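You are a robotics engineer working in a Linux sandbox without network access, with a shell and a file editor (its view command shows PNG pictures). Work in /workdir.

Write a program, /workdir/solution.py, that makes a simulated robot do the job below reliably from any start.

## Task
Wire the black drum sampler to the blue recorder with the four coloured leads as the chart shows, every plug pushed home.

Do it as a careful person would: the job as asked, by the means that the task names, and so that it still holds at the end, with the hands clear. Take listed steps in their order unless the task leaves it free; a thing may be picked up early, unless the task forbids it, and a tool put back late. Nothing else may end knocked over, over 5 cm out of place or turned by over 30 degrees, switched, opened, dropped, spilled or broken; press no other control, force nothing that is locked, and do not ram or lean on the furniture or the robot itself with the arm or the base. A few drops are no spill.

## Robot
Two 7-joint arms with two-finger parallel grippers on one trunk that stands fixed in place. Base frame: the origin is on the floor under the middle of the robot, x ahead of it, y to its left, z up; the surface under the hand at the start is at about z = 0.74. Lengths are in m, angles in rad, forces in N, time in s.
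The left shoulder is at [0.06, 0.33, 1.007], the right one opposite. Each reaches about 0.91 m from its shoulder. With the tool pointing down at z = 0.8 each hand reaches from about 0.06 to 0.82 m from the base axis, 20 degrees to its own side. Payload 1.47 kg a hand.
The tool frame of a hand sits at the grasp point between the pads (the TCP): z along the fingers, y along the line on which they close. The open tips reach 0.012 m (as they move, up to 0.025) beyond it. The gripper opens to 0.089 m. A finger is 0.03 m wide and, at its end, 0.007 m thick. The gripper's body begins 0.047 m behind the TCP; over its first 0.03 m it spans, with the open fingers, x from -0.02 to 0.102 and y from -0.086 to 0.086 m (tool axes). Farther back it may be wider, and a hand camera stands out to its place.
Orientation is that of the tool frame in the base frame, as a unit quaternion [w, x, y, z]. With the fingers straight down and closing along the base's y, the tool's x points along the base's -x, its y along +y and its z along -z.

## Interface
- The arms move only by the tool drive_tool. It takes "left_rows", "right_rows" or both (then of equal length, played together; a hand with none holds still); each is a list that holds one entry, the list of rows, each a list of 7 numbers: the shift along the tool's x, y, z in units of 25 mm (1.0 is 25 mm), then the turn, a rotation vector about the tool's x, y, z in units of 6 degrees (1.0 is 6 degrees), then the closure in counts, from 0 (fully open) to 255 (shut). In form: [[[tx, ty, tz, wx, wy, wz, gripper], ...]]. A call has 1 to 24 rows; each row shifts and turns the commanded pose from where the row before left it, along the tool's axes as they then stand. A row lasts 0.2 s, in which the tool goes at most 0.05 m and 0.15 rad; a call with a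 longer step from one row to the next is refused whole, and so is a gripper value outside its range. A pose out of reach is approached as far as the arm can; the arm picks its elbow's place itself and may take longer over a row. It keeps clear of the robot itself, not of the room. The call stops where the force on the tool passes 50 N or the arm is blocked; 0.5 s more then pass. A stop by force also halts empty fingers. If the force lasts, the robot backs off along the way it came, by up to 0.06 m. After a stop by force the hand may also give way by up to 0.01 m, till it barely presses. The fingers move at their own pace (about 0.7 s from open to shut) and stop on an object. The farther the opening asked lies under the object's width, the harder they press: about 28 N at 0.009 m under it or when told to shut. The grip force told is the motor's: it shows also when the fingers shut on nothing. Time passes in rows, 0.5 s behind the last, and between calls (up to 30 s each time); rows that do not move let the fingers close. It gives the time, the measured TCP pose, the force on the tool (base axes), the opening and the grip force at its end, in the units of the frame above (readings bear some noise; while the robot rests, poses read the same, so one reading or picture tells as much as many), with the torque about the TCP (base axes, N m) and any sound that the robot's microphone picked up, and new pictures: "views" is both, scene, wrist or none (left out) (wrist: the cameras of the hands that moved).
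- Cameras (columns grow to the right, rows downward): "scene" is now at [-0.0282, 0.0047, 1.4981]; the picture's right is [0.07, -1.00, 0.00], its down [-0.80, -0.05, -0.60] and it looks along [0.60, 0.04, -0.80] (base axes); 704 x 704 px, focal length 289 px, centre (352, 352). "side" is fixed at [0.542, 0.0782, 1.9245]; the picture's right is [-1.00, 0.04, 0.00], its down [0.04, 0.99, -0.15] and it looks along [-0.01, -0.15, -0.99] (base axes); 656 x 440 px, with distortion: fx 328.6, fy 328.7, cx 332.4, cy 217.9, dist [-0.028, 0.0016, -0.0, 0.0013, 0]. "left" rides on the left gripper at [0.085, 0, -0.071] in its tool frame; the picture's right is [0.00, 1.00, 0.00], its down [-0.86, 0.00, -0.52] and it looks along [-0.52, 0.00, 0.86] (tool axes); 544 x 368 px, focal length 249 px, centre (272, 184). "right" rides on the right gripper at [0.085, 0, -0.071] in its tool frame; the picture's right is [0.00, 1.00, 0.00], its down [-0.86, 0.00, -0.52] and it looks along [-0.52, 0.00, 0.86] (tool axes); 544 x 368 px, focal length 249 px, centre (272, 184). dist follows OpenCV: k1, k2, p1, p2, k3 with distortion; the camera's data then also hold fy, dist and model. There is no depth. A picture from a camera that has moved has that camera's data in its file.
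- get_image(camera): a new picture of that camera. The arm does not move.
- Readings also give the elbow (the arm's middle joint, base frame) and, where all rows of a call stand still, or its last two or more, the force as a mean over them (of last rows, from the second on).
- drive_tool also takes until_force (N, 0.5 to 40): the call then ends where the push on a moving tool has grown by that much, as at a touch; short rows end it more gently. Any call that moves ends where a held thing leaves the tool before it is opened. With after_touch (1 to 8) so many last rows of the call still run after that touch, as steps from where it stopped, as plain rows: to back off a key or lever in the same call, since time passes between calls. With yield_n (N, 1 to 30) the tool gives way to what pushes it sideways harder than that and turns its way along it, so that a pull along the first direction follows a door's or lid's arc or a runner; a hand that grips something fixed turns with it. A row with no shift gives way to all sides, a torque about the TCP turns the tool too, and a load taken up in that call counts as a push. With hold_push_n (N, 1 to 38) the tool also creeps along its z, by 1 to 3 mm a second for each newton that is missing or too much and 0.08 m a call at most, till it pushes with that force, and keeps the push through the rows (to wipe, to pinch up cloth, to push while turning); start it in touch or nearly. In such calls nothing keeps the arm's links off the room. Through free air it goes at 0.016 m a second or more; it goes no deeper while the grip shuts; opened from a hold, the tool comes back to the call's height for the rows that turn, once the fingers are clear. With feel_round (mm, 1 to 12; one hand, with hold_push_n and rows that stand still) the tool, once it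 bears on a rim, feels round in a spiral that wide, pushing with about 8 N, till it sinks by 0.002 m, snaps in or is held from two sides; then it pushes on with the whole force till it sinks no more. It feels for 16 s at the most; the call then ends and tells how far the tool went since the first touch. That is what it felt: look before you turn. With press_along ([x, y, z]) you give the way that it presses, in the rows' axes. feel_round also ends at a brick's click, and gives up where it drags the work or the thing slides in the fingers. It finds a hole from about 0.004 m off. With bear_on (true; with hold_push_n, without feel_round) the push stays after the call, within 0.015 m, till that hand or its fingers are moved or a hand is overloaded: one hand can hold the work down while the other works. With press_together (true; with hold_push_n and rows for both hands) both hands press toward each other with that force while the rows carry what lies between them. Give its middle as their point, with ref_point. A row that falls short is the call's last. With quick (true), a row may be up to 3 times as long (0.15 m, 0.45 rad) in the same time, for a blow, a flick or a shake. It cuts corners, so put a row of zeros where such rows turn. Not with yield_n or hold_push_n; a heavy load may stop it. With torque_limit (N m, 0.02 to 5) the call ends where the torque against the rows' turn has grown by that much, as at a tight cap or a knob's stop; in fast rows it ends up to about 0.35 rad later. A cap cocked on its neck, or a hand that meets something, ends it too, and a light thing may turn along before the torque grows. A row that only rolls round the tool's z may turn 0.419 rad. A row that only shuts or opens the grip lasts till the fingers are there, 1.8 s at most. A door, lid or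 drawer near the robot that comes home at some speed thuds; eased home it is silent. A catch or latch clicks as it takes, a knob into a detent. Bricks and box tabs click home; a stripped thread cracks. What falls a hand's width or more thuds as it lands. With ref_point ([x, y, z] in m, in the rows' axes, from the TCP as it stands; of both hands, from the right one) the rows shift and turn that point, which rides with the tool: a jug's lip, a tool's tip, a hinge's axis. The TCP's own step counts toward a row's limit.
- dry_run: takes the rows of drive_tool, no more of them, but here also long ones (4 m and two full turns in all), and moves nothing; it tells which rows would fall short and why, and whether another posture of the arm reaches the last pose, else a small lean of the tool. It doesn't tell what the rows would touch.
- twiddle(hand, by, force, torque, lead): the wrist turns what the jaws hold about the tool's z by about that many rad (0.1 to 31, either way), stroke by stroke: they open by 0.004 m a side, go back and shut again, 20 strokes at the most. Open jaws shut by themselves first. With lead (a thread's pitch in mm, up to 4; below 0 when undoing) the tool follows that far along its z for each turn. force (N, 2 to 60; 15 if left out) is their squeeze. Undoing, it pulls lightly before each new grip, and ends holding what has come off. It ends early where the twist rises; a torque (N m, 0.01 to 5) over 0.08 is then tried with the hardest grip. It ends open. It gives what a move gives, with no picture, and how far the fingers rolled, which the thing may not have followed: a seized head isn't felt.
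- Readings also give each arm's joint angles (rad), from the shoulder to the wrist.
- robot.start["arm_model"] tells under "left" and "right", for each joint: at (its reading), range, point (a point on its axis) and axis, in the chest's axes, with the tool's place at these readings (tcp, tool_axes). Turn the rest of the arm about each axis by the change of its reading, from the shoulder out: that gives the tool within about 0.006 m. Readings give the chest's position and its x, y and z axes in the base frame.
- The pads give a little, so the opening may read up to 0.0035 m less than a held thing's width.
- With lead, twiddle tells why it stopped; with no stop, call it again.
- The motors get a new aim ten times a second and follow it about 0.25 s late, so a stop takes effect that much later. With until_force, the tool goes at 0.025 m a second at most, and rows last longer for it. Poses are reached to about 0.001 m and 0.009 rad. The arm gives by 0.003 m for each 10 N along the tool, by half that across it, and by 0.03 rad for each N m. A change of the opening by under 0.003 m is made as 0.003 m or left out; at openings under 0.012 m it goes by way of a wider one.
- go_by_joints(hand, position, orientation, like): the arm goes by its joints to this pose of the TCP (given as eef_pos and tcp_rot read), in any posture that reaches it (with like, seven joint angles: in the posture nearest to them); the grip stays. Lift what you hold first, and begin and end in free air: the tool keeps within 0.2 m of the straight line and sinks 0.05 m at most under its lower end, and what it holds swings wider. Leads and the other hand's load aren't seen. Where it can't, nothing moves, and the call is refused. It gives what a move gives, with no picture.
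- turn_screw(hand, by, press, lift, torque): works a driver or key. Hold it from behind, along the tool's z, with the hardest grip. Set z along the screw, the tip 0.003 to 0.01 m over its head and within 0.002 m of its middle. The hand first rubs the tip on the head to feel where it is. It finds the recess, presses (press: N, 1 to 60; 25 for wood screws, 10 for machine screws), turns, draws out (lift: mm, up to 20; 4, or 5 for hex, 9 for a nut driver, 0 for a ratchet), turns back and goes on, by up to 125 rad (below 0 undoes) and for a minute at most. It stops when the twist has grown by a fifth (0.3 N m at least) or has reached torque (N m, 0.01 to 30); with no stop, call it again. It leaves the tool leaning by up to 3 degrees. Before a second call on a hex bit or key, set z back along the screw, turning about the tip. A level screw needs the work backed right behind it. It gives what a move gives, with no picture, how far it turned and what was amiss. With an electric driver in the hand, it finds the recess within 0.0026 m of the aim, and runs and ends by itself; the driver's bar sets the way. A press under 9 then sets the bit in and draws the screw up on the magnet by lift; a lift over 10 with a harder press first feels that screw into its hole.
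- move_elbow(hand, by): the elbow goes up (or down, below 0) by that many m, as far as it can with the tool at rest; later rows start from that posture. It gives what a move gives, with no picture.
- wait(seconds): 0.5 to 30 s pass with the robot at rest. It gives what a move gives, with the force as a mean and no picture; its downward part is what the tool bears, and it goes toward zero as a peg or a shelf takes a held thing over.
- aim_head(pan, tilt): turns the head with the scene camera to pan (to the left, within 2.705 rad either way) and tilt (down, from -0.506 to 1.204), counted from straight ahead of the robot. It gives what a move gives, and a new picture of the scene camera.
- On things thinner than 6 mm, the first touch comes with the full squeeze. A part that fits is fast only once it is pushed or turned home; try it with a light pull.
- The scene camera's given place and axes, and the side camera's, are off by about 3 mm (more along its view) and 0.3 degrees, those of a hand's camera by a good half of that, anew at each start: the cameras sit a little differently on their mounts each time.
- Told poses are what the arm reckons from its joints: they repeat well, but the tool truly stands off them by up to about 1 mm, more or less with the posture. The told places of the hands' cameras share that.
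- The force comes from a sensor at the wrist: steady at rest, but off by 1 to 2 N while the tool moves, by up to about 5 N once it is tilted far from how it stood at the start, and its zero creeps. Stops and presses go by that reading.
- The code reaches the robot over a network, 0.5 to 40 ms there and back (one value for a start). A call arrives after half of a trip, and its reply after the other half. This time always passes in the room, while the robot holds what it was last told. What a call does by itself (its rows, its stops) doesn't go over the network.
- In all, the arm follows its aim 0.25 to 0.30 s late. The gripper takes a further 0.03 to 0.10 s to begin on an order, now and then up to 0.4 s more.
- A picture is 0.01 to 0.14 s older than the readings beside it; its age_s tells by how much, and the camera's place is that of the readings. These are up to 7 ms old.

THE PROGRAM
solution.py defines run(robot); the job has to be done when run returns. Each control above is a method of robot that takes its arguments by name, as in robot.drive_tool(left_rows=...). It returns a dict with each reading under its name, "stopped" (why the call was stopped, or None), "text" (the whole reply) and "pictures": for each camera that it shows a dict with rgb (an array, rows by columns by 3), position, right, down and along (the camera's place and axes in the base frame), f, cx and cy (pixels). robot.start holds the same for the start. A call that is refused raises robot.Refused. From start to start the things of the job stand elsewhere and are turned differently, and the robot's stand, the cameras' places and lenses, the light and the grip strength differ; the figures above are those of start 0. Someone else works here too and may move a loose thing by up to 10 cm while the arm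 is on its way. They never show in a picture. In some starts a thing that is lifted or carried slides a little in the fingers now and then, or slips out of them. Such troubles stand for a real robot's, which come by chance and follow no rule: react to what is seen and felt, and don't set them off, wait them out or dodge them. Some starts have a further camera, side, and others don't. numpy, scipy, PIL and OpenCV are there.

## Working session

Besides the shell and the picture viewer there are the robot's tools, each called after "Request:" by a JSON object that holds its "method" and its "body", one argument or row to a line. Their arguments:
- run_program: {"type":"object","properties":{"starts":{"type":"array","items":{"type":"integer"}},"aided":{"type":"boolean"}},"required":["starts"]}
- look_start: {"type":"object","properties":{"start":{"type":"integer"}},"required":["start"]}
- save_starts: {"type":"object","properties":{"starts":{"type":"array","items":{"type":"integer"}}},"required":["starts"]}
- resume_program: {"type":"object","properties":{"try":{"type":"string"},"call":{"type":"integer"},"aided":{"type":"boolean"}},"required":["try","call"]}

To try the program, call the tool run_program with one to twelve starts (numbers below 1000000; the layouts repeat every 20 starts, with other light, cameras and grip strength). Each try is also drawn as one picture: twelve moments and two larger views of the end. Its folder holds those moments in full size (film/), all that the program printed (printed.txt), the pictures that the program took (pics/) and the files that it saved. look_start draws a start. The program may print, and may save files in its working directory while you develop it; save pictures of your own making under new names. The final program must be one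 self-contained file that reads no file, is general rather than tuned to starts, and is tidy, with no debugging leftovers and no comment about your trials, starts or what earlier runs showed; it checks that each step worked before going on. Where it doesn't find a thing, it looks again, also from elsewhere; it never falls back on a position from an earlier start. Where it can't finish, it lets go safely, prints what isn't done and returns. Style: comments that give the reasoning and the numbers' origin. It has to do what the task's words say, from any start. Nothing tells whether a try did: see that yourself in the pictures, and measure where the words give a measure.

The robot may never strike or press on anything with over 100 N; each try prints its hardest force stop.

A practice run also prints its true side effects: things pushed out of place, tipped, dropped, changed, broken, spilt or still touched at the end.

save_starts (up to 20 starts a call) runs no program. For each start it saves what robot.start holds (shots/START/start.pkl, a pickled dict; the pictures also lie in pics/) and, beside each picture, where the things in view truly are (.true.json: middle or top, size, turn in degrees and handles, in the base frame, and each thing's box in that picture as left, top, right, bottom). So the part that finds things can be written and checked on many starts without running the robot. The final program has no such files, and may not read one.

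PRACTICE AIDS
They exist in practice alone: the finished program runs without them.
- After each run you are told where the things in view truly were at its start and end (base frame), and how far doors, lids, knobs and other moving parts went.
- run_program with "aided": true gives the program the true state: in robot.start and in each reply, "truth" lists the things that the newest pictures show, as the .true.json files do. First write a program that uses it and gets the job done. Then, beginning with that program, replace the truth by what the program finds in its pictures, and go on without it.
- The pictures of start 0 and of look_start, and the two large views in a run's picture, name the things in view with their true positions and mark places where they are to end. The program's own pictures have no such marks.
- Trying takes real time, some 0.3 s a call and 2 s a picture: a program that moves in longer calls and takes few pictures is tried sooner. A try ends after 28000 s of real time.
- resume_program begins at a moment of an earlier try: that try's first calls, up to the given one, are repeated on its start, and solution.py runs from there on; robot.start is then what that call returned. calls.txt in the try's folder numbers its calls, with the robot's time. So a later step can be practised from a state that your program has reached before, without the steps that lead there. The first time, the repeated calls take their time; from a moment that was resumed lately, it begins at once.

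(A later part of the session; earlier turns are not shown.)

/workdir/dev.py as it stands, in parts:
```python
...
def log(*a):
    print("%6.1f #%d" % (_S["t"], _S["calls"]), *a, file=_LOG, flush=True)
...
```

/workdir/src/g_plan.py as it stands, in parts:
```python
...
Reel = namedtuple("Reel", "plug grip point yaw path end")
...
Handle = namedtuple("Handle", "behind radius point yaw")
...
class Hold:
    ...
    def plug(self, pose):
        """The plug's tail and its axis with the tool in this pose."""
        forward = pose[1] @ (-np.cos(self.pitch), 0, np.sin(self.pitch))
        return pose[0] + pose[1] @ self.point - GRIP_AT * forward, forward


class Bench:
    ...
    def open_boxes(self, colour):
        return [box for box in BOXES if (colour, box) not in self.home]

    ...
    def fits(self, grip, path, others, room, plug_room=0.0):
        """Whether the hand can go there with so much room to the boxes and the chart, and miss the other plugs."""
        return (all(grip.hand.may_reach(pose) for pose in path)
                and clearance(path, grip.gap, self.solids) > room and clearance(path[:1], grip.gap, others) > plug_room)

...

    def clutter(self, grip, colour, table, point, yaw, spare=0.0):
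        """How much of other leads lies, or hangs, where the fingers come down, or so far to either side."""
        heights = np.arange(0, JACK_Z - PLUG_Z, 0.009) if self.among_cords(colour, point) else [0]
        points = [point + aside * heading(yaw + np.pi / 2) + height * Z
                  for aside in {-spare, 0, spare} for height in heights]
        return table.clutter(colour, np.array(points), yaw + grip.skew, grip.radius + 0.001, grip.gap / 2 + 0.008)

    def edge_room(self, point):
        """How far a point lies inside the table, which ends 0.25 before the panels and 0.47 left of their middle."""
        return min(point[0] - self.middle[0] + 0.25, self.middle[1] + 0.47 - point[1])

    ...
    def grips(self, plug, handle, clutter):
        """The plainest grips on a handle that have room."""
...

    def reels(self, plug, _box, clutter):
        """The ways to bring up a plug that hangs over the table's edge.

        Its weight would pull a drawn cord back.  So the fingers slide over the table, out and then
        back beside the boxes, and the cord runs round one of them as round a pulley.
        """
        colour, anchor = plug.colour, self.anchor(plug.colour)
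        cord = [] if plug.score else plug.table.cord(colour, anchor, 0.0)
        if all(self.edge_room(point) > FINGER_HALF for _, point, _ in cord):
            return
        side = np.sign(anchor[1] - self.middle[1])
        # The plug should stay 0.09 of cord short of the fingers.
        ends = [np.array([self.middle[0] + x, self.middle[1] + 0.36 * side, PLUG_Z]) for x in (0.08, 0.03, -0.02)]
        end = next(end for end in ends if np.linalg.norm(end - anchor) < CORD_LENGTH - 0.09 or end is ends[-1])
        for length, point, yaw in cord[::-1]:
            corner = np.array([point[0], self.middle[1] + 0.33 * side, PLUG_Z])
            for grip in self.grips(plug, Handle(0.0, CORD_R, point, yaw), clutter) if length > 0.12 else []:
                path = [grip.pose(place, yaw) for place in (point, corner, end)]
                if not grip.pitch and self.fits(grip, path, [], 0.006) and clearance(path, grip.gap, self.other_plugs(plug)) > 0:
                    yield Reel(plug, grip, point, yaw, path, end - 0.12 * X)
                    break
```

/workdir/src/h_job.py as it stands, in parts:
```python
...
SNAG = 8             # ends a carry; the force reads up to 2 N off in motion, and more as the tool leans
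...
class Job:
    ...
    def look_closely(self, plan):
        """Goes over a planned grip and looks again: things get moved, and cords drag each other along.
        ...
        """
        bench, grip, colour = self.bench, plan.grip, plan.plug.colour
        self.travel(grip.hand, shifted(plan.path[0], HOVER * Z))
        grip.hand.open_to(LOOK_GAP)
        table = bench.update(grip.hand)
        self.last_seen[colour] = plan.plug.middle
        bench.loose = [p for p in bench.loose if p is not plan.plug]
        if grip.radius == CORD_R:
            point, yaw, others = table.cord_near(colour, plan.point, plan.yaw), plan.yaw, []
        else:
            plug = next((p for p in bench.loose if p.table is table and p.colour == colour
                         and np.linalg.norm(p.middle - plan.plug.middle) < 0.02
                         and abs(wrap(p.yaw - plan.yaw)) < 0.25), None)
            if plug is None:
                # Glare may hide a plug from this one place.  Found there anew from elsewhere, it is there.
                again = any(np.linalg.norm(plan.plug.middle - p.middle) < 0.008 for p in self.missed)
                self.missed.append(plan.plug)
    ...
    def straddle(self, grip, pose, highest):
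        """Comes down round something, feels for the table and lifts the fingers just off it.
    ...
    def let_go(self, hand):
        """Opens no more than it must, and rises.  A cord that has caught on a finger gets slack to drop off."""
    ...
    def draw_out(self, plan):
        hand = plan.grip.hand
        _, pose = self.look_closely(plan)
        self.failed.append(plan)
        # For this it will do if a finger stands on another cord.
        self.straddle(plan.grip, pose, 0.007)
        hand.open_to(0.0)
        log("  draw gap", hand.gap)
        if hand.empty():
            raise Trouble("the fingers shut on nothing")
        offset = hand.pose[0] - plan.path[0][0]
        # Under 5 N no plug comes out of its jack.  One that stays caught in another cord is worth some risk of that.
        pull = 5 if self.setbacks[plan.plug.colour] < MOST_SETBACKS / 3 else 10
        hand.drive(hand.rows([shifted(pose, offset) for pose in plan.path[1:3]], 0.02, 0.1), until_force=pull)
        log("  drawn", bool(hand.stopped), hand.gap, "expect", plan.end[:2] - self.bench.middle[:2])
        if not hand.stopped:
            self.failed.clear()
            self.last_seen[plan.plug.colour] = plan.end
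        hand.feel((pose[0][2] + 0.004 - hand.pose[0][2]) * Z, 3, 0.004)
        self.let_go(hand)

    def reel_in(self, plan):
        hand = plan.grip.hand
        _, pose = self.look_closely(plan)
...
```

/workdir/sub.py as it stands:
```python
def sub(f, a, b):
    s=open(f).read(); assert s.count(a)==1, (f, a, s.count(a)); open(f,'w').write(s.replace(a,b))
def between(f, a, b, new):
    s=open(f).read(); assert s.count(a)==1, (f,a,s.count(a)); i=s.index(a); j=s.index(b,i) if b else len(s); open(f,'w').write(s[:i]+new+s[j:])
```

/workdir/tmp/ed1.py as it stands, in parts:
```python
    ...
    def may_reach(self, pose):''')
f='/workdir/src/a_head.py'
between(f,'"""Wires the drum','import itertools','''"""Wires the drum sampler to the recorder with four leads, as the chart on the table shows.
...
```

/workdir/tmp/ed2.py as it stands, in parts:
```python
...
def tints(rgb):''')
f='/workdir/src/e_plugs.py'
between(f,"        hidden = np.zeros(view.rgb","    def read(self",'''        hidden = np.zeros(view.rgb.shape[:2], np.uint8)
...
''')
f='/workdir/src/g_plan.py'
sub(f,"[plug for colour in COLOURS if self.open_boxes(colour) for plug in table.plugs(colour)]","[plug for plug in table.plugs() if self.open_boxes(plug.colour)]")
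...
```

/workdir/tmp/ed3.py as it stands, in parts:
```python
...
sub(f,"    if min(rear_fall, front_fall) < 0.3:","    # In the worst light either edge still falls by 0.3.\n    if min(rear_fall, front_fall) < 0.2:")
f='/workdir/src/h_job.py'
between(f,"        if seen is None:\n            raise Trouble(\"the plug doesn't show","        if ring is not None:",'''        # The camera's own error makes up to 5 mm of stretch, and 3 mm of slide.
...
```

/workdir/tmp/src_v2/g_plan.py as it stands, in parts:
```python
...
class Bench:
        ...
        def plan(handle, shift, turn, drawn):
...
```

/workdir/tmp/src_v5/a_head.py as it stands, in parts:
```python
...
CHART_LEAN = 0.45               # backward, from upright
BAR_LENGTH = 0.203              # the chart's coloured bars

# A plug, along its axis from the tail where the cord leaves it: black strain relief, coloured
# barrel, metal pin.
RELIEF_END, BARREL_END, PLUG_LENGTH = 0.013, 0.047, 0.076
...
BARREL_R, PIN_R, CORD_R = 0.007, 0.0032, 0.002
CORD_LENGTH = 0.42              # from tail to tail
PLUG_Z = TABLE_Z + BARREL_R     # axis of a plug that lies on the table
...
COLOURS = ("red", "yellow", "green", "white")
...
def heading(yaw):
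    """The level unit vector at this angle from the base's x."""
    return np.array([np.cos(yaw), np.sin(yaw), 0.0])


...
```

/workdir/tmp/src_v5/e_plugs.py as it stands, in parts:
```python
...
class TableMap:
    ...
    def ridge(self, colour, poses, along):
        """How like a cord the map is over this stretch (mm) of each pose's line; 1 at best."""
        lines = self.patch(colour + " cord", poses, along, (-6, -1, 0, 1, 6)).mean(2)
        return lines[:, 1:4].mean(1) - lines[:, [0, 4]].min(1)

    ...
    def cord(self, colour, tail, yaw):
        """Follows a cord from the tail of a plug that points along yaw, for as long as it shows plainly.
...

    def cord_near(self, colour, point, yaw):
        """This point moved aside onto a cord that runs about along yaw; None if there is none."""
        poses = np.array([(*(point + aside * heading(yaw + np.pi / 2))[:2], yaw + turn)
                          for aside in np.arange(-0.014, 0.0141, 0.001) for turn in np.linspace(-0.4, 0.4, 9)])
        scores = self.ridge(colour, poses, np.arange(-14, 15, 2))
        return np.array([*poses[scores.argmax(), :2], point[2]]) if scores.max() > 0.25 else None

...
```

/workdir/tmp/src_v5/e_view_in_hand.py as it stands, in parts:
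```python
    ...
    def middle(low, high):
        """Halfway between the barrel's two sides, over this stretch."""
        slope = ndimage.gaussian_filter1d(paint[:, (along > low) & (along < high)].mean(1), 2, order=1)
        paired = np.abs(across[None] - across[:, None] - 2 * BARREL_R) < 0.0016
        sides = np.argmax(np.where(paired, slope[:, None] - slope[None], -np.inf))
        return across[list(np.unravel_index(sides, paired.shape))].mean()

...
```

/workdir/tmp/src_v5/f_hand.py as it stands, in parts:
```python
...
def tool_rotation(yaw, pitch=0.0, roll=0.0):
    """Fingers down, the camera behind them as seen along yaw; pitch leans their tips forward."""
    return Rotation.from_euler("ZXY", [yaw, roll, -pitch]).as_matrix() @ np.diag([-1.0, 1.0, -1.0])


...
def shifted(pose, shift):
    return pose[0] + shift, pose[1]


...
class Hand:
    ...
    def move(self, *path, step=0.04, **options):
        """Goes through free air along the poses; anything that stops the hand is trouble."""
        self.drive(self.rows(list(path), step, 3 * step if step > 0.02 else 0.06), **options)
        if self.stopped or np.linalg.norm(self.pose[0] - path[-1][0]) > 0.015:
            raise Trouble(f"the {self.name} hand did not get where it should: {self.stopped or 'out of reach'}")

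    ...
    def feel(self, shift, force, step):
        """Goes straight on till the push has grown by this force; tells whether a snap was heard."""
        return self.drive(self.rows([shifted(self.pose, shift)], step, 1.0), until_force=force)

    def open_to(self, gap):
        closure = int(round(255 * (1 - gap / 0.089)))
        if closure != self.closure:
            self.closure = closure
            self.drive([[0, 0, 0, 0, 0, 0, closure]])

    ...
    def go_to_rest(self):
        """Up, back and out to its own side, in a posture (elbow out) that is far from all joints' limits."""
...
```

Request:
{"method": "resume_program", "body": {
  "try": "030_start67",
  "call": 260,
  "aided": true
}}

```text
start 67: the program ran to its end; ended at 495 s after 47 calls; force stops 0; side effects: none; picture: runs/032_start67/film.png
truly, at the start (base frame, m): red lead middle [0.585, 0.25, 0.744]; red plug middle [0.703, 0.338, 0.747], turned -64.0 degrees; red plug middle [0.728, 0.288, 0.747], turned -64.0 degrees; yellow lead middle [0.457, -0.369, 0.744]; yellow plug middle [0.597, -0.328, 0.747], turned -85.0 degrees; yellow plug middle [0.604, -0.383, 0.747], turned -85.0 degrees; green lead middle [0.459, 0.21, 0.743]; green plug middle [0.604, 0.185, 0.747], turned -111.0 degrees; green plug middle [0.584, 0.132, 0.747], turned -111.0 degrees; white lead middle [0.591, -0.405, 0.743]; white plug middle [0.738, -0.414, 0.747], turned -105.0 degrees; white plug middle [0.724, -0.468, 0.747], turned -105.0 degrees
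truly, at the end (base frame, m): red lead middle [0.632, 0.153, 0.768]; red plug middle [0.524, 0.247, 0.747], turned -117.0 degrees; red plug middle [0.583, 0.065, 0.785], turned -89.0 degrees; yellow lead middle [0.457, -0.369, 0.744]; yellow plug middle [0.597, -0.328, 0.747], turned -85.0 degrees; yellow plug middle [0.604, -0.383, 0.747], turned -85.0 degrees; green lead middle [0.539, -0.072, 0.785]; green plug middle [0.583, -0.264, 0.785], turned -91.0 degrees; green plug middle [0.583, -0.014, 0.785], turned -91.0 degrees; white lead middle [0.591, -0.405, 0.743]; white plug middle [0.738, -0.414, 0.747], turned -105.0 degrees; white plug middle [0.724, -0.468, 0.747], turned -105.0 degrees; black pickup middle [0.466, -0.76, 0.755], turned -90.0 degrees; pickup ring middle [0.576, -0.76, 0.744], turned -90.0 degrees; gold pickup middle [0.466, -0.85, 0.755], turned -90.0 degrees; pickup ring middle [0.576, -0.85, 0.744], turned -90.0 degrees
```

```bash
cd /workdir && cat runs/032_start67/log.txt | cut -c1-330; cat runs/032_start67/printed.txt; ls runs/032_start67/pics | grep png; python3 - <<'E'
import glob, cv2, numpy as np
fs = sorted(f for f in glob.glob('/workdir/runs/032_start67/pics/*left.png') if '/000_' not in f)
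ims = [cv2.resize(cv2.imread(f)[::-1, ::-1], None, fx=.7, fy=.7, interpolation=cv2.INTER_AREA) for f in fs][-12:]
while len(ims) % 4: ims.append(ims[0]*0)
cv2.imwrite('/workdir/tmp/m.png', np.vstack([np.hstack(ims[i:i+4]) for i in range(0, len(ims), 4)]))
E
```

```text
   0.0 #0 /workdir/runs/032_start67
 431.1 #4 [(0.03, array([-0.053,  0.15 ])), (0.05, array([-0.065,  0.14 ])), (0.06, array([-0.076,  0.128])), (0.08, array([-0.087,  0.116])), (0.1, array([-0.097,  0.105])), (0.11, array([-0.109,  0.093])), (0.13, array([-0.119,  0.081])), (0.14, array([-0.13 ,  0.069])), (0.16, array([-0.14 ,  0.057])), (0.18, array([-0.148,  
 431.1 #5 red recorder Reel r 0.045 left at [-0.196  0.165] -3.14 skew 0 pitch 0 along 0.047 
 434.4 #7   clutter 0.005 0.014
 444.3 #14   felt table at 0.5 True
 447.7 #17 False [-0.213  0.053 -0.019] [-0.4 -0.6  0.7] [array([-0.251,  0.047, -0.252]), array([-0.003,  0.167,  0.   ])]
 450.6 #19 False [-0.212  0.109 -0.019] [-0.2 -1.   0.4] [array([-0.253,  0.095, -0.25 ]), array([-0.003,  0.167,  0.   ])]
 453.4 #21 False [-0.213  0.164 -0.018] [ 0.  -0.8  0.2] [array([-0.251,  0.149, -0.25 ]), array([-0.003,  0.167,  0.   ])]
 456.2 #23 False [-0.212  0.219 -0.019] [ 0.1 -0.4  0.2] [array([-0.251,  0.198, -0.248]), array([-0.003,  0.167,  0.   ])]
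 459.1 #25 False [-0.214  0.275 -0.019] [ 0.8 -1.4  0.5] [array([-0.25 ,  0.266, -0.251]), array([-0.003,  0.167,  0.   ])]
 462.0 #27 False [-0.212  0.33  -0.019] [ 1.6 -2.4  1. ] [array([-0.265,  0.31 , -0.229]), array([-0.003,  0.167,  0.   ])]
 464.9 #29 False [-0.155  0.336 -0.019] [-0.5 -0.3  0.2] [array([-0.275,  0.324, -0.17 ]), array([-0.003,  0.167,  0.   ])]
 467.9 #31 False [-0.095  0.343 -0.018] [-0.5  0.1  0.2] [array([-0.275,  0.329, -0.107]), array([-0.003,  0.167,  0.   ])]
 471.1 #33 False [-0.037  0.348 -0.019] [-0.4 -0.5  0.6] [array([-0.251,  0.337, -0.039]), array([-0.003,  0.167,  0.   ])]
 474.2 #35 False [ 0.021  0.353 -0.019] [-1.5 -1.6  0.7] [array([-0.189,  0.332, -0.038]), array([-0.003,  0.167,  0.   ])]
 477.2 #37 False [ 0.079  0.358 -0.019] [-2.9 -3.1  0.7] [array([-0.128,  0.333, -0.038]), array([-0.003,  0.167,  0.   ])]
 483.6 #38   HOOKED [0.664 0.254 0.906] [-4.9 -5.4 -3.7]
 491.1 #45 [('red', array([-0.057,  0.342, -0.038])), ('yellow', array([-0.   , -0.23 , -0.038]))]
304_left.png
307_left.png
318_left.png
320_left.png
322_left.png
324_left.png
326_left.png
329_left.png
331_left.png
333_left.png
335_left.png
337_left.png
339_left.png
348_left.png
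```

View /workdir/tmp/m.png

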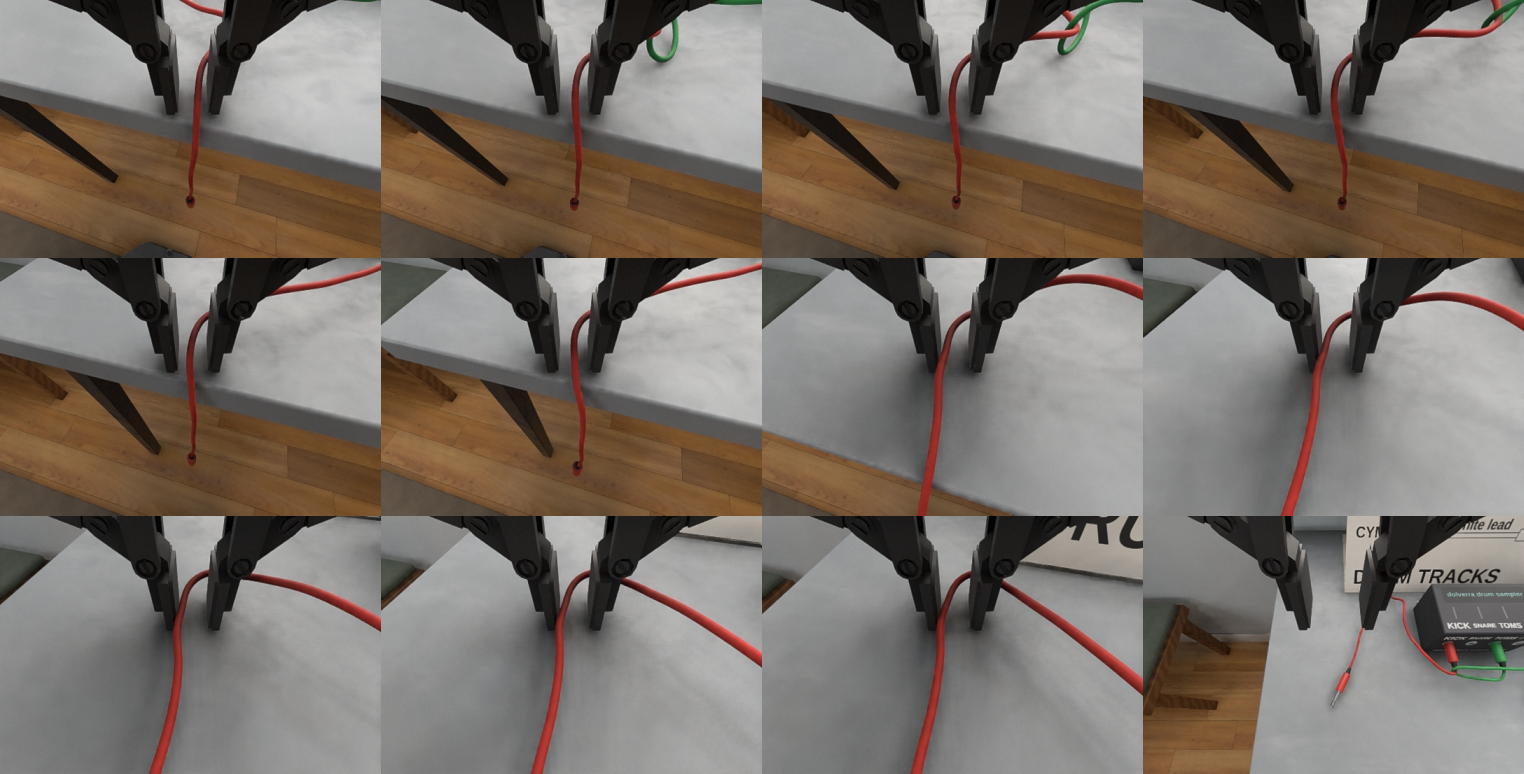

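```bash
cd /workdir && python3 - <<'E'
from sub import *
between('src/g_plan.py', '    def reels(self, plug, _box, clutter):', None, '''    def reels(self, plug, _box, clutter):
        """The ways to bring up a plug that isn't seen, and whose cord runs over the table's front edge.

        Its weight would pull a drawn cord back.  So the fingers stay apart and slide over the table,
        along the edge and then back beside the boxes, with the cord running round one as round a pulley.
        """
        if plug.score:
            return
        anchor, edge = self.anchor(plug.colour), self.middle[0] - FRONT_EDGE
        side = np.sign(anchor[1] - self.middle[1])
        # A loose lead on that side would be swept along; it has to be wired first.
        if any(side * (other.middle[1] - self.middle[1]) > 0.2 for other in self.loose):
            return
        # The fingers go back till the whole lead, and 0.04 more, fits between its jack, them and the edge.
        lane = [np.array([edge + back, self.middle[1] + 0.33 * side, PLUG_Z]) for back in np.arange(0.2, 0.4, 0.01)]
        end = next(p for p in lane if np.linalg.norm(p - anchor) + p[0] - edge > CORD_LENGTH + PLUG_LENGTH + 0.04)
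        for back in (0.025, 0.05, 0.075):
            point, yaw = plug.table.cord_near(plug.colour, np.array([edge + back, anchor[1], PLUG_Z]), 0.0, 0.25)
            if point is None:
                break
            for grip in self.grips(plug, Handle(0.0, CORD_R, point, yaw), clutter):
                path = [grip.pose(place, yaw) for place in (point, np.array([point[0], *end[1:]]), end)]
                # Only upright fingers leave no gap under them.
                if not grip.pitch and self.fits(grip, path, [], 0.006):
                    yield Reel(plug, grip, point, yaw, path, end - 0.15 * X)
                    break

''')
sub('src/g_plan.py', '''        """How far a point lies inside the table, which ends 0.25 before the panels and 0.47 left of their middle."""
        return min(point[0] - self.middle[0] + 0.25, self.middle[1] + 0.47 - point[1])''',
'''        """How far a point lies inside the table."""
        return min(point[0] - self.middle[0] + FRONT_EDGE, self.middle[1] + LEFT_EDGE - point[1])''')
sub('src/a_head.py', '''BAR_LENGTH = 0.203              # the chart's coloured bars
''', '''BAR_LENGTH = 0.203              # the chart's coloured bars
FRONT_EDGE, LEFT_EDGE = 0.25, 0.47  # the table's, from the middle between the two panels
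''')
between('src/e_plugs.py', '    def cord_near(self', '    def clutter(self', '''    def cord_near(self, colour, point, yaw, reach):
        """This point moved aside, by so much at most, onto a cord that runs about along yaw; and the cord's yaw.

        The point is None if there is no such cord.
        """
        poses = np.array([(*(point + aside * heading(yaw + np.pi / 2))[:2], yaw + turn)
                          for aside in np.arange(-reach, reach + 1e-4, 0.001) for turn in np.linspace(-0.4, 0.4, 9)])
        scores = self.ridge(colour, poses, np.arange(-14, 15, 2))
        x, y, yaw = poses[scores.argmax()]
        return np.array([x, y, point[2]]) if scores.max() > 0.25 else None, yaw

''')
sub('src/h_job.py', "table.cord_near(colour, plan.point, plan.yaw), plan.yaw, []", "table.cord_near(colour, plan.point, plan.yaw, 0.014)[0], plan.yaw, []")
sub('src/h_job.py', '''        self.last_seen[plan.plug.colour] = plan.end
        self.let_go(hand)

    # -- putting''', '''        self.last_seen[plan.plug.colour] = plan.end
        # Under the pull the cord climbs the finger; it drops off when that backs out of its bend.
        hand.feel(-0.05 * X, SNAG, 0.01)
        self.let_go(hand)

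    # -- putting''')
E
cat > tmp/e22.py <<'E'
# hang the second plug of one lead over the front edge, once
_put_in = Job.put_in
_H = {"done": False, "n": 0}
def _hang(self, plan):
    b, hand, colour = self.bench, plan.grip.hand, plan.plug.colour
    which = int(round(b.middle[1] * 137 + b.middle[0] * 71)) % 4
    full = sum(not b.open_boxes(c) for c in COLOURS)
    if _H["done"] or b.anchor(colour) is None or full < which:
        return _put_in(self, plan)
    point, pose = self.look_closely(plan)
    self.straddle(plan.grip, pose, 0.0025); hand.open_to(0.0)
    a = b.anchor(colour); _H["done"] = True
    up = shifted(hand.pose, 0.07 * Z)
    y = a[1] + 0.05 * np.sign(a[1] - b.middle[1])
    R = tool_rotation(0.0)
    hand.move(up, (np.array([b.middle[0] - 0.15, up[0][1], up[0][2]]), R), (np.array([b.middle[0] - 0.31, y, up[0][2]]), R), (np.array([b.middle[0] - 0.31, y, 0.72]), R), until_force=8)
    hand.open_to(0.05)
    hand.move(shifted(hand.pose, np.array([0, 0, 0.19])))
    hand.go_to_rest()
    log("HUNG", colour, "anchor", a - b.middle, "full", full)
Job.put_in = _hang
E
./exp.sh tmp/e22.py; cat brief.sh
```

```text
#!/bin/bash
grep -E "Insertion|Draw|drawn|draw gap|TROUBLE|moved|felt table at [2-9]|felt table at [0-9][0-9]|STOP|dry run|FEEL|pushed F|gap 0.01[0-25-9]|known|END|reseat|RESEAT|$2" runs/$1/log.txt | sed -e 's/np.float64//; s/array//g; s/Insertion/Ins/; s/TROUBLE \([a-z]*\) /TROUBLE /; s/ 0.045//; s/skew 0 pitch 0 //' | cut -c1-150
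```

Request:
{"method": "run_program", "body": {
  "starts": [0,1,2,3,4,6,9,10],
  "aided": true
}}

```text
start 0: the program ran to its end; ended at 1882 s after 1261 calls; force stops 0; side effects: none; picture: runs/033_start0/film.png
truly, at the start (base frame, m): red lead middle [0.407, 0.349, 0.743]; red plug middle [0.52, 0.443, 0.747], turned -61.0 degrees; red plug middle [0.547, 0.395, 0.747], turned -61.0 degrees; yellow lead middle [0.619, -0.226, 0.743]; yellow plug middle [0.767, -0.251, 0.747], turned -125.0 degrees; yellow plug middle [0.735, -0.296, 0.747], turned -125.0 degrees; green lead middle [0.478, 0.213, 0.743]; green plug middle [0.604, 0.289, 0.747], turned -70.0 degrees; green plug middle [0.624, 0.237, 0.747], turned -70.0 degrees; white lead middle [0.573, -0.373, 0.743]; white plug middle [0.72, -0.386, 0.747], turned -106.0 degrees; white plug middle [0.705, -0.44, 0.747], turned -106.0 degrees; wiring chart middle [0.822, 0.107, 0.873], turned -92.0 degrees
truly, at the end (base frame, m): red lead middle [0.489, 0.019, 0.769]; red plug middle [0.583, -0.125, 0.785], turned -91.0 degrees; red plug middle [0.583, 0.165, 0.785], turned -89.0 degrees; yellow lead middle [0.393, -0.109, 0.706]; yellow plug middle [0.354, -0.118, 0.497], turned 1.0 degrees; yellow plug middle [0.583, -0.045, 0.785], turned -90.0 degrees; green lead middle [0.528, -0.052, 0.768]; green plug middle [0.583, 0.085, 0.785], turned -90.0 degrees; green plug middle [0.583, -0.165, 0.785], turned -90.0 degrees; white lead middle [0.478, -0.061, 0.775]; white plug middle [0.583, 0.045, 0.785], turned -89.0 degrees; white plug middle [0.583, -0.085, 0.785], turned -90.0 degrees; black pickup middle [0.466, -0.66, 0.755], turned -90.0 degrees; gold pickup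 middle [0.466, -0.75, 0.755], turned -90.0 degrees; pickup ring middle [0.576, -0.66, 0.744], turned -90.0 degrees; pickup ring middle [0.576, -0.75, 0.744], turned -90.0 degrees
yellow lead: the right hand did not get where it should: stopped in row 1 (right hand): the force on the tool changed by as much as was asked; the commanded pose now lies on the row's line, as far along as the tool got; trying again
yellow lead: no way was found to take the plug; trying again
yellow lead: no way was found to take the plug; trying again
yellow lead: no way was found to take the plug; trying again
Not done: the yellow lead is not in the sampler.

start 1: the program ran to its end; ended at 1167 s after 756 calls; force stops 0; side effects: none; picture: runs/033_start1/film.png
truly, at the start (base frame, m): red lead middle [0.562, 0.445, 0.743]; red plug middle [0.709, 0.438, 0.747], turned -104.0 degrees; red plug middle [0.696, 0.384, 0.747], turned -104.0 degrees; yellow lead middle [0.586, -0.217, 0.743]; yellow plug middle [0.732, -0.234, 0.747], turned -107.0 degrees; yellow plug middle [0.716, -0.287, 0.747], turned -107.0 degrees; green lead middle [0.515, 0.208, 0.743]; green plug middle [0.645, 0.277, 0.747], turned -73.0 degrees; green plug middle [0.662, 0.223, 0.747], turned -73.0 degrees; white lead middle [0.67, -0.337, 0.743]; white plug middle [0.812, -0.376, 0.747], turned -116.0 degrees; white plug middle [0.787, -0.426, 0.747], turned -116.0 degrees
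truly, at the end (base frame, m): red lead middle [0.559, 0.01, 0.771]; red plug middle [0.633, 0.165, 0.785], turned -90.0 degrees; red plug middle [0.633, -0.125, 0.785], turned 89.0 degrees; yellow lead middle [0.528, 0.011, 0.773]; yellow plug middle [0.633, 0.125, 0.785], turned -90.0 degrees; yellow plug middle [0.633, -0.045, 0.785], turned -90.0 degrees; green lead middle [0.588, -0.056, 0.767]; green plug middle [0.633, 0.085, 0.785], turned -89.0 degrees; green plug middle [0.633, -0.165, 0.785], turned -90.0 degrees; white lead middle [0.505, -0.021, 0.762]; white plug middle [0.633, -0.085, 0.785], turned -90.0 degrees; white plug middle [0.633, 0.045, 0.785], turned -90.0 degrees; black pickup middle [0.516, -0.66, 0.755], turned -90.0 degrees; gold pickup middle [0.516, -0.75, 0.755], turned -90.0 degrees; pickup ring middle [0.626, -0.66, 0.744], turned -90.0 degrees; pickup ring middle [0.626, -0.75, 0.744], turned -90.0 degrees
yellow lead: no way was found to take the plug; trying again

start 2: the program ran to its end; ended at 1157 s after 732 calls; force stops 4, the hardest at 75 N; side effects: none; picture: runs/033_start2/film.png
truly, at the start (base frame, m): red lead middle [0.443, 0.352, 0.743]; red plug middle [0.589, 0.369, 0.747], turned -94.0 degrees; red plug middle [0.585, 0.313, 0.747], turned -94.0 degrees; yellow lead middle [0.405, -0.24, 0.743]; yellow plug middle [0.55, -0.269, 0.747], turned -112.0 degrees; yellow plug middle [0.529, -0.321, 0.747], turned -112.0 degrees; green lead middle [0.417, 0.186, 0.743]; green plug middle [0.558, 0.226, 0.747], turned -85.0 degrees; green plug middle [0.563, 0.171, 0.747], turned -85.0 degrees; white lead middle [0.538, -0.354, 0.743]; white plug middle [0.672, -0.29, 0.747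], turned -103.0 degrees; white plug middle [0.659, -0.344, 0.747], turned -103.0 degrees; wiring chart middle [0.778, 0.075, 0.873], turned -90.0 degrees
truly, at the end (base frame, m): red lead middle [0.431, -0.028, 0.778]; red plug middle [0.533, -0.175, 0.785], turned -90.0 degrees; red plug middle [0.533, 0.115, 0.785], turned -90.0 degrees; yellow lead middle [0.416, -0.014, 0.76]; yellow plug middle [0.533, -0.095, 0.785], turned -90.0 degrees; yellow plug middle [0.533, 0.075, 0.785], turned -90.0 degrees; green lead middle [0.46, -0.101, 0.772]; green plug middle [0.533, 0.035, 0.785], turned -90.0 degrees; green plug middle [0.533, -0.215, 0.785], turned -90.0 degrees; white lead middle [0.407, -0.051, 0.767]; white plug middle [0.533, -0.135, 0.785], turned -90.0 degrees; white plug middle [0.533, -0.005, 0.785], turned -90.0 degrees; black pickup middle [0.416, -0.71, 0.755], turned -90.0 degrees; pickup ring middle [0.526, -0.71, 0.744], turned -90.0 degrees; gold pickup middle [0.416, -0.8, 0.755], turned -90.0 degrees; pickup ring middle [0.526, -0.8, 0.744], turned -90.0 degrees
truly, parts that move: second window handle turns from 0 (shut) to 90 (open) degrees: 0 at the start, 0 to 0 on the way, 0 at the end
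white lead: the fingers did not get down to the table; trying again
white lead: the fingers did not get down to the table; trying again
white lead: the fingers did not get down to the table; trying again
white lead: the right hand did not get where it should: stopped in row 5 (right hand): the force on the tool passed its limit at 75 N (the readings are from after the stop); the commanded pose is now the measured one; trying again
white lead: the right hand did not get where it should: stopped in row 8 (right hand): the force on the tool passed its limit at 50 N (the readings are from after the stop); the commanded pose is now the measured one; trying again
white lead: the right hand did not get where it should: stopped in row 5 (right hand): the force on the tool passed its limit at 63 N (the readings are from after the stop); the commanded pose is now the measured one; trying again

start 3: the program ran to its end; ended at 1950 s after 1433 calls; force stops 0; side effects: none; picture: runs/033_start3/film.png
truly, at the start (base frame, m): red lead middle [0.452, 0.474, 0.741]; red plug middle [0.59, 0.421, 0.747], turned -122.0 degrees; red plug middle [0.56, 0.374, 0.747], turned -122.0 degrees; yellow lead middle [0.452, -0.198, 0.743]; yellow plug middle [0.597, -0.225, 0.747], turned -111.0 degrees; yellow plug middle [0.576, -0.277, 0.747], turned -111.0 degrees; green lead middle [0.521, 0.335, 0.743]; green plug middle [0.666, 0.315, 0.747], turned -109.0 degrees; green plug middle [0.648, 0.262, 0.747], turned -109.0 degrees; white lead middle [0.476, -0.388, 0.743]; white plug middle [0.617, -0.346, 0.747], turned -84.0 degrees; white plug middle [0.622, -0.402, 0.747], turned -84.0 degrees; wiring chart middle [0.827, 0.096, 0.873], turned -91.0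 degrees
truly, at the end (base frame, m): red lead middle [0.41, 0.265, 0.72]; red plug middle [0.583, 0.165, 0.785], turned -90.0 degrees; red plug middle [0.337, 0.291, 0.527], turned 174.0 degrees; yellow lead middle [0.533, 0.074, 0.759]; yellow plug middle [0.583, 0.125, 0.785], turned -90.0 degrees; yellow plug middle [0.583, -0.045, 0.785], turned -90.0 degrees; green lead middle [0.483, -0.042, 0.763]; green plug middle [0.583, -0.165, 0.785], turned -90.0 degrees; green plug middle [0.583, 0.085, 0.785], turned -90.0 degrees; white lead middle [0.456, -0.021, 0.763]; white plug middle [0.583, -0.085, 0.785], turned -90.0 degrees; white plug middle [0.583, 0.045, 0.785], turned -90.0 degrees; black pickup middle [0.466, -0.66, 0.755], turned -90.0 degrees; gold pickup middle [0.466, -0.75, 0.755], turned -90.0 degrees; pickup ring middle [0.576, -0.66, 0.744], turned -90.0 degrees; pickup ring middle [0.576, -0.75, 0.744], turned -90.0 degrees
red lead: the fingers did not get down to the table; trying again
Not done: the red lead is not in the recorder.

start 4: the program ran to its end; ended at 1081 s after 677 calls; force stops 0; side effects: none; picture: runs/033_start4/film.png
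truly, at the start (base frame, m): red lead middle [0.418, 0.379, 0.743]; red plug middle [0.564, 0.396, 0.747], turned -94.0 degrees; red plug middle [0.56, 0.341, 0.747], turned -94.0 degrees; yellow lead middle [0.569, -0.245, 0.743]; yellow plug middle [0.711, -0.209, 0.747], turned -87.0 degrees; yellow plug middle [0.715, -0.265, 0.747], turned -87.0 degrees; green lead middle [0.389, 0.275, 0.743]; green plug middle [0.535, 0.291, 0.747], turned -95.0 degrees; green plug middle [0.531, 0.235, 0.747], turned -95.0 degrees; white lead middle [0.454, -0.363, 0.743]; white plug middle [0.598, -0.396, 0.747], turned -114.0 degrees; white plug middle [0.575, -0.447, 0.747], turned -114.0 degrees; black pickup middle [0.416, -0.66, 0.755], turned -90.0 degrees; gold pickup middle [0.416, -0.75, 0.755], turned -90.0 degrees; pickup ring middle [0.526, -0.66, 0.744], turned -90.0 degrees; pickup ring middle [0.526, -0.75, 0.744], turned -90.0 degrees
truly, at the end (base frame, m): red lead middle [0.455, 0.023, 0.774]; red plug middle [0.533, -0.125, 0.785], turned -90.0 degrees; red plug middle [0.533, 0.165, 0.785], turned -90.0 degrees; yellow lead middle [0.481, 0.055, 0.803]; yellow plug middle [0.533, 0.125, 0.785], turned -87.0 degrees; yellow plug middle [0.533, -0.045, 0.785], turned -90.0 degrees; green lead middle [0.43, -0.049, 0.764]; green plug middle [0.533, -0.165, 0.785], turned -90.0 degrees; green plug middle [0.533, 0.085, 0.785], turned -90.0 degrees; white lead middle [0.432, 0.031, 0.77]; white plug middle [0.533, 0.045, 0.785], turned -90.0 degrees; white plug middle [0.533, -0.085, 0.785], turned -90.0 degrees; black pickup middle [0.416, -0.66, 0.755], turned -90.0 degrees; pickup ring middle [0.526, -0.66, 0.744], turned -90.0 degrees; gold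 pickup middle [0.416, -0.75, 0.755], turned -90.0 degrees; pickup ring middle [0.526, -0.75, 0.744], turned -90.0 degrees
truly, parts that move: second window handle turns from 0 (shut) to 90 (open) degrees: 0 at the start, 0 to 0 on the way, 0 at the end

start 6: the program ran to its end; ended at 1926 s after 1327 calls; force stops 0; side effects: none; picture: runs/033_start6/film.png
truly, at the start (base frame, m): red lead middle [0.406, 0.223, 0.743]; red plug middle [0.534, 0.296, 0.747], turned -71.0 degrees; red plug middle [0.552, 0.244, 0.747], turned -71.0 degrees; yellow lead middle [0.469, -0.363, 0.743]; yellow plug middle [0.616, -0.356, 0.747], turned -98.0 degrees; yellow plug middle [0.608, -0.411, 0.747], turned -98.0 degrees; green lead middle [0.381, 0.127, 0.743]; green plug middle [0.513, 0.192, 0.747], turned -74.0 degrees; green plug middle [0.528, 0.139, 0.747], turned -75.0 degrees; white lead middle [0.386, -0.576, 0.743]; white plug middle [0.506, -0.491, 0.747], turned -65.0 degrees; white plug middle [0.53, -0.542, 0.747], turned -65.0 degrees; wiring chart middle [0.728, 0.025, 0.873], turned -90.0 degrees
truly, at the end (base frame, m): red lead middle [0.299, 0.156, 0.716]; red plug middle [0.248, 0.186, 0.513], turned 12.0 degrees; red plug middle [0.483, 0.065, 0.785], turned -90.0 degrees; yellow lead middle [0.359, -0.066, 0.777]; yellow plug middle [0.483, -0.145, 0.785], turned -90.0 degrees; yellow plug middle [0.483, 0.025, 0.785], turned -90.0 degrees; green lead middle [0.426, -0.152, 0.769]; green plug middle [0.483, -0.015, 0.785], turned -90.0 degrees; green plug middle [0.483, -0.265, 0.785], turned -90.0 degrees; white lead middle [0.361, -0.099, 0.771]; white plug middle [0.483, -0.055, 0.785], turned 90.0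 degrees; white plug middle [0.483, -0.185, 0.785], turned -90.0 degrees; black pickup middle [0.366, -0.76, 0.755], turned -90.0 degrees; pickup ring middle [0.476, -0.76, 0.744], turned -90.0 degrees; gold pickup middle [0.366, -0.85, 0.755], turned -90.0 degrees; tailpiece middle [0.596, -0.79, 0.746], turned -90.0 degrees
truly, parts that move: second window handle turns from 0 (shut) to 90 (open) degrees: 0 at the start, 0 to 0 on the way, 0 at the end
yellow lead: the fingers did not get down to the table; trying again
red lead: the left hand did not get where it should: stopped in row 14 (left hand): the force on the tool changed by as much as was asked; the commanded pose now lies on the row's line, as far along as the tool got; trying again
Not done: the red lead is not in the recorder.

start 9: the program ran to its end; ended at 1672 s after 1136 calls; force stops 0; side effects: none; picture: runs/033_start9/film.png
truly, at the start (base frame, m): red lead middle [0.58, 0.457, 0.743]; red plug middle [0.722, 0.496, 0.747], turned -85.0 degrees; red plug middle [0.727, 0.44, 0.747], turned -85.0 degrees; yellow lead middle [0.379, -0.12, 0.742]; yellow plug middle [0.52, -0.081, 0.747], turned -85.0 degrees; yellow plug middle [0.525, -0.136, 0.747], turned -85.0 degrees; green lead middle [0.449, 0.375, 0.743]; green plug middle [0.591, 0.338, 0.747], turned -115.0 degrees; green plug middle [0.568, 0.288, 0.747], turned -115.0 degrees; white lead middle [0.453, -0.396, 0.743]; white plug middle [0.586, -0.333, 0.747], turned -75.0 degrees; white plug middle [0.6, -0.387, 0.747], turned -75.0 degrees; wiring chart middle [0.823, 0.193, 0.873], turned -91.0 degrees
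truly, at the end (base frame, m): red lead middle [0.489, 0.068, 0.776]; red plug middle [0.583, -0.075, 0.785], turned -90.0 degrees; red plug middle [0.582, 0.215, 0.785], turned -89.0 degrees; yellow lead middle [0.473, 0.062, 0.771]; yellow plug middle [0.583, 0.005, 0.785], turned -90.0 degrees; yellow plug middle [0.571, 0.175, 0.785], turned 91.0 degrees; green lead middle [0.514, 0.0, 0.771]; green plug middle [0.583, 0.135, 0.785], turned -90.0 degrees; green plug middle [0.583, -0.115, 0.785], turned -90.0 degrees; white lead middle [0.467, -0.003, 0.767]; white plug middle [0.583, -0.035, 0.785], turned -90.0 degrees; white plug middle [0.583, 0.095, 0.785], turned -89.0 degrees; black pickup middle [0.466, -0.61, 0.755], turned -90.0 degrees; gold pickup middle [0.466, -0.7, 0.755], turned -90.0 degrees; pickup ring middle [0.576, -0.61, 0.744], turned -90.0 degrees; pickup ring middle [0.576, -0.7, 0.744], turned -90.0 degrees
yellow lead: the right hand did not get where it should: out of reach; trying again
yellow lead: no way was found to take the plug; trying again
yellow lead: no way was found to take the plug; trying again
yellow lead: no way was found to take the plug; trying again
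yellow lead: no way was found to take the plug; trying again
yellow lead: no way was found to take the plug; trying again
yellow lead: no way was found to take the plug; trying again
yellow lead: no way was found to take the plug; trying again
Not done: the yellow lead is not in the sampler.

start 10: the program ran to its end; ended at 968 s after 608 calls; force stops 0; side effects: none; picture: runs/033_start10/film.png
truly, at the start (base frame, m): red lead middle [0.53, 0.584, 0.737]; red plug middle [0.672, 0.543, 0.747], turned -118.0 degrees; red plug middle [0.645, 0.494, 0.747], turned -119.0 degrees; yellow lead middle [0.486, -0.222, 0.742]; yellow plug middle [0.607, -0.139, 0.747], turned -67.0 degrees; yellow plug middle [0.629, -0.19, 0.747], turned -67.0 degrees; green lead middle [0.62, 0.396, 0.743]; green plug middle [0.764, 0.423, 0.747], turned -90.0 degrees; green plug middle [0.764, 0.367, 0.747], turned -90.0 degrees; white lead middle [0.759, -0.26, 0.743]; white plug middle [0.853, -0.146, 0.747], turned -50.0 degrees; white plug middle [0.888, -0.189, 0.747], turned -50.0 degrees
truly, at the end (base frame, m): red lead middle [0.628, 0.129, 0.779]; red plug middle [0.683, 0.265, 0.785], turned -89.0 degrees; red plug middle [0.683, -0.025, 0.785], turned 90.0 degrees; yellow lead middle [0.567, 0.143, 0.759]; yellow plug middle [0.683, 0.055, 0.785], turned -90.0 degrees; yellow plug middle [0.683, 0.225, 0.785], turned -89.0 degrees; green lead middle [0.58, 0.06, 0.763]; green plug middle [0.683, -0.065, 0.785], turned -91.0 degrees; green plug middle [0.683, 0.186, 0.785], turned -91.0 degrees; white lead middle [0.556, 0.081, 0.762]; white plug middle [0.683, 0.015, 0.785], turned -90.0 degrees; white plug middle [0.683,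 0.145, 0.785], turned -90.0 degrees; black pickup middle [0.566, -0.56, 0.755], turned -90.0 degrees; gold pickup middle [0.566, -0.65, 0.755], turned -90.0 degrees; pickup ring middle [0.676, -0.56, 0.744], turned -90.0 degrees; pickup ring middle [0.676, -0.65, 0.744], turned -90.0 degrees
green plug at the sampler: the left hand did not get where it should: stopped in row 1 (left hand): the force on the tool changed by as much as was asked; the commanded pose now lies on the row's line, as far along as the tool got
green plug at the sampler: the plug would not go home
green plug at the sampler: the plug would not go home
Not sure: the green plug may not be home in the sampler.
```

```bash
cd /workdir && ./brief.sh 033_start2 "HUNG|Reel|reeled|HOOKED" | tail -42
```

```text
 596.1 #386 white recorder Draw d right at [ 0.164 -0.259] -0.03 along 0.024 
 606.6 #394   felt table at 4.6 True
 608.3 #396   draw gap 0.0141
 611.1 #397   drawn False 0.0141 expect [ 0.204 -0.26 ]
 622.1 #405 white recorder Ins i right at [ 0.204 -0.259] -0.09 along 0.024 0.0
 632.9 #413   felt table at 4.7 True
 632.9 #413 TROUBLE the fingers did not get down to the table
 648.3 #421 white recorder Draw d right at [ 0.204 -0.259] -0.07 skew 0 pitch 0.14 along 0.024 
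 658.9 #429   felt table at 4.5 True
 660.6 #431   draw gap 0.0135
 663.3 #432   drawn False 0.0135 expect [ 0.244 -0.262]
 674.4 #440 white recorder Ins i right at [ 0.265 -0.31 ] -0.8 skew 0 pitch 0.28 along 0.024 0.0
 680.9 #444    > STOP stopped in row 5 (right hand): the force on the tool passed its limit at 75 N (the readings are from after the stop); the comman
 680.9 #444 TROUBLE the right hand did not get where it should: stopped in row 5 (right hand): the force on the tool passed its limit at 75 N (the rea
 681.5 #445    > STOP stopped in row 1 (right hand): the force on the tool passed its limit at 50 N (the readings are from after the stop); the comman
 681.5 #445   HOOKED [ 0.806 -0.352  0.828] [-0.2  1.4  0.1]
 699.6 #455 white recorder Draw d right at [ 0.265 -0.31 ] -0.79 skew 0 pitch 0.4 along 0.024 
 712.0 #463   draw gap 0.0135
 714.5 #464   drawn True 0.0135 expect [ 0.293 -0.338]
 717.1 #467   HOOKED [ 0.814 -0.368  0.784] [-7.1  0.6  2.6]
 723.8 #470   HOOKED [ 0.799 -0.345  0.833] [-0.1  0.2  1.8]
 735.1 #478 white recorder Ins i right at [ 0.281 -0.323] -0.82 skew 0.2 pitch 0.28 along 0.024 0.0
 738.2 #479    > STOP stopped in row 8 (right hand): the force on the tool passed its limit at 50 N (the readings are from after the stop); the comman
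 738.2 #479 TROUBLE the right hand did not get where it should: stopped in row 8 (right hand): the force on the tool passed its limit at 50 N (the rea
 739.6 #480   HOOKED [ 0.814 -0.367  0.864] [-4.3  1.1  1.2]
 751.6 #486 white recorder Ins i right at [ 0.281 -0.323] -0.82 skew 0.2 pitch 0.28 along 0.024 0.0
 759.4 #491    > STOP stopped in row 5 (right hand): the force on the tool passed its limit at 63 N (the readings are from after the stop); the comman
 759.4 #491 TROUBLE the right hand did not get where it should: stopped in row 5 (right hand): the force on the tool passed its limit at 63 N (the rea
 760.7 #492   HOOKED [ 0.817 -0.361  0.861] [-4.1  0.4  0.6]
 776.1 #502 white recorder Draw d right at [ 0.281 -0.323] -0.8 skew 0 pitch 0.14 along -0.029 
 787.9 #510   draw gap 0.0036
 791.3 #511   drawn False 0.0036 expect [ 0.247 -0.3  ]
 803.4 #519 white recorder Ins i right at [ 0.25 -0.3 ] -0.99 skew 0 pitch 0.28 along 0.024 0.0
 875.3 #560 white sampler Ins i right at [ 0.03  -0.297] -0.69 along 0.024 0.0
 920.7 #573 HUNG white anchor [-0.047 -0.085  0.001] full 3
1005.1 #653 white sampler Reel r right at [-0.197 -0.085] -3.14 along 0.033 
1031.0 #661   reeled True [-0.084 -0.329 -0.018] [-0.3  0.2  0.2]
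1042.2 #668 white sampler Draw d right at [-0.238 -0.355] 3.1 along -0.032 
1059.3 #678   draw gap 0.0033
1063.2 #679   drawn False 0.0033 expect [-0.168 -0.354]
1077.8 #687 white sampler Ins i right at [-0.205 -0.366] -0.73 along 0.024 0.0
1156.9 #732 END
```

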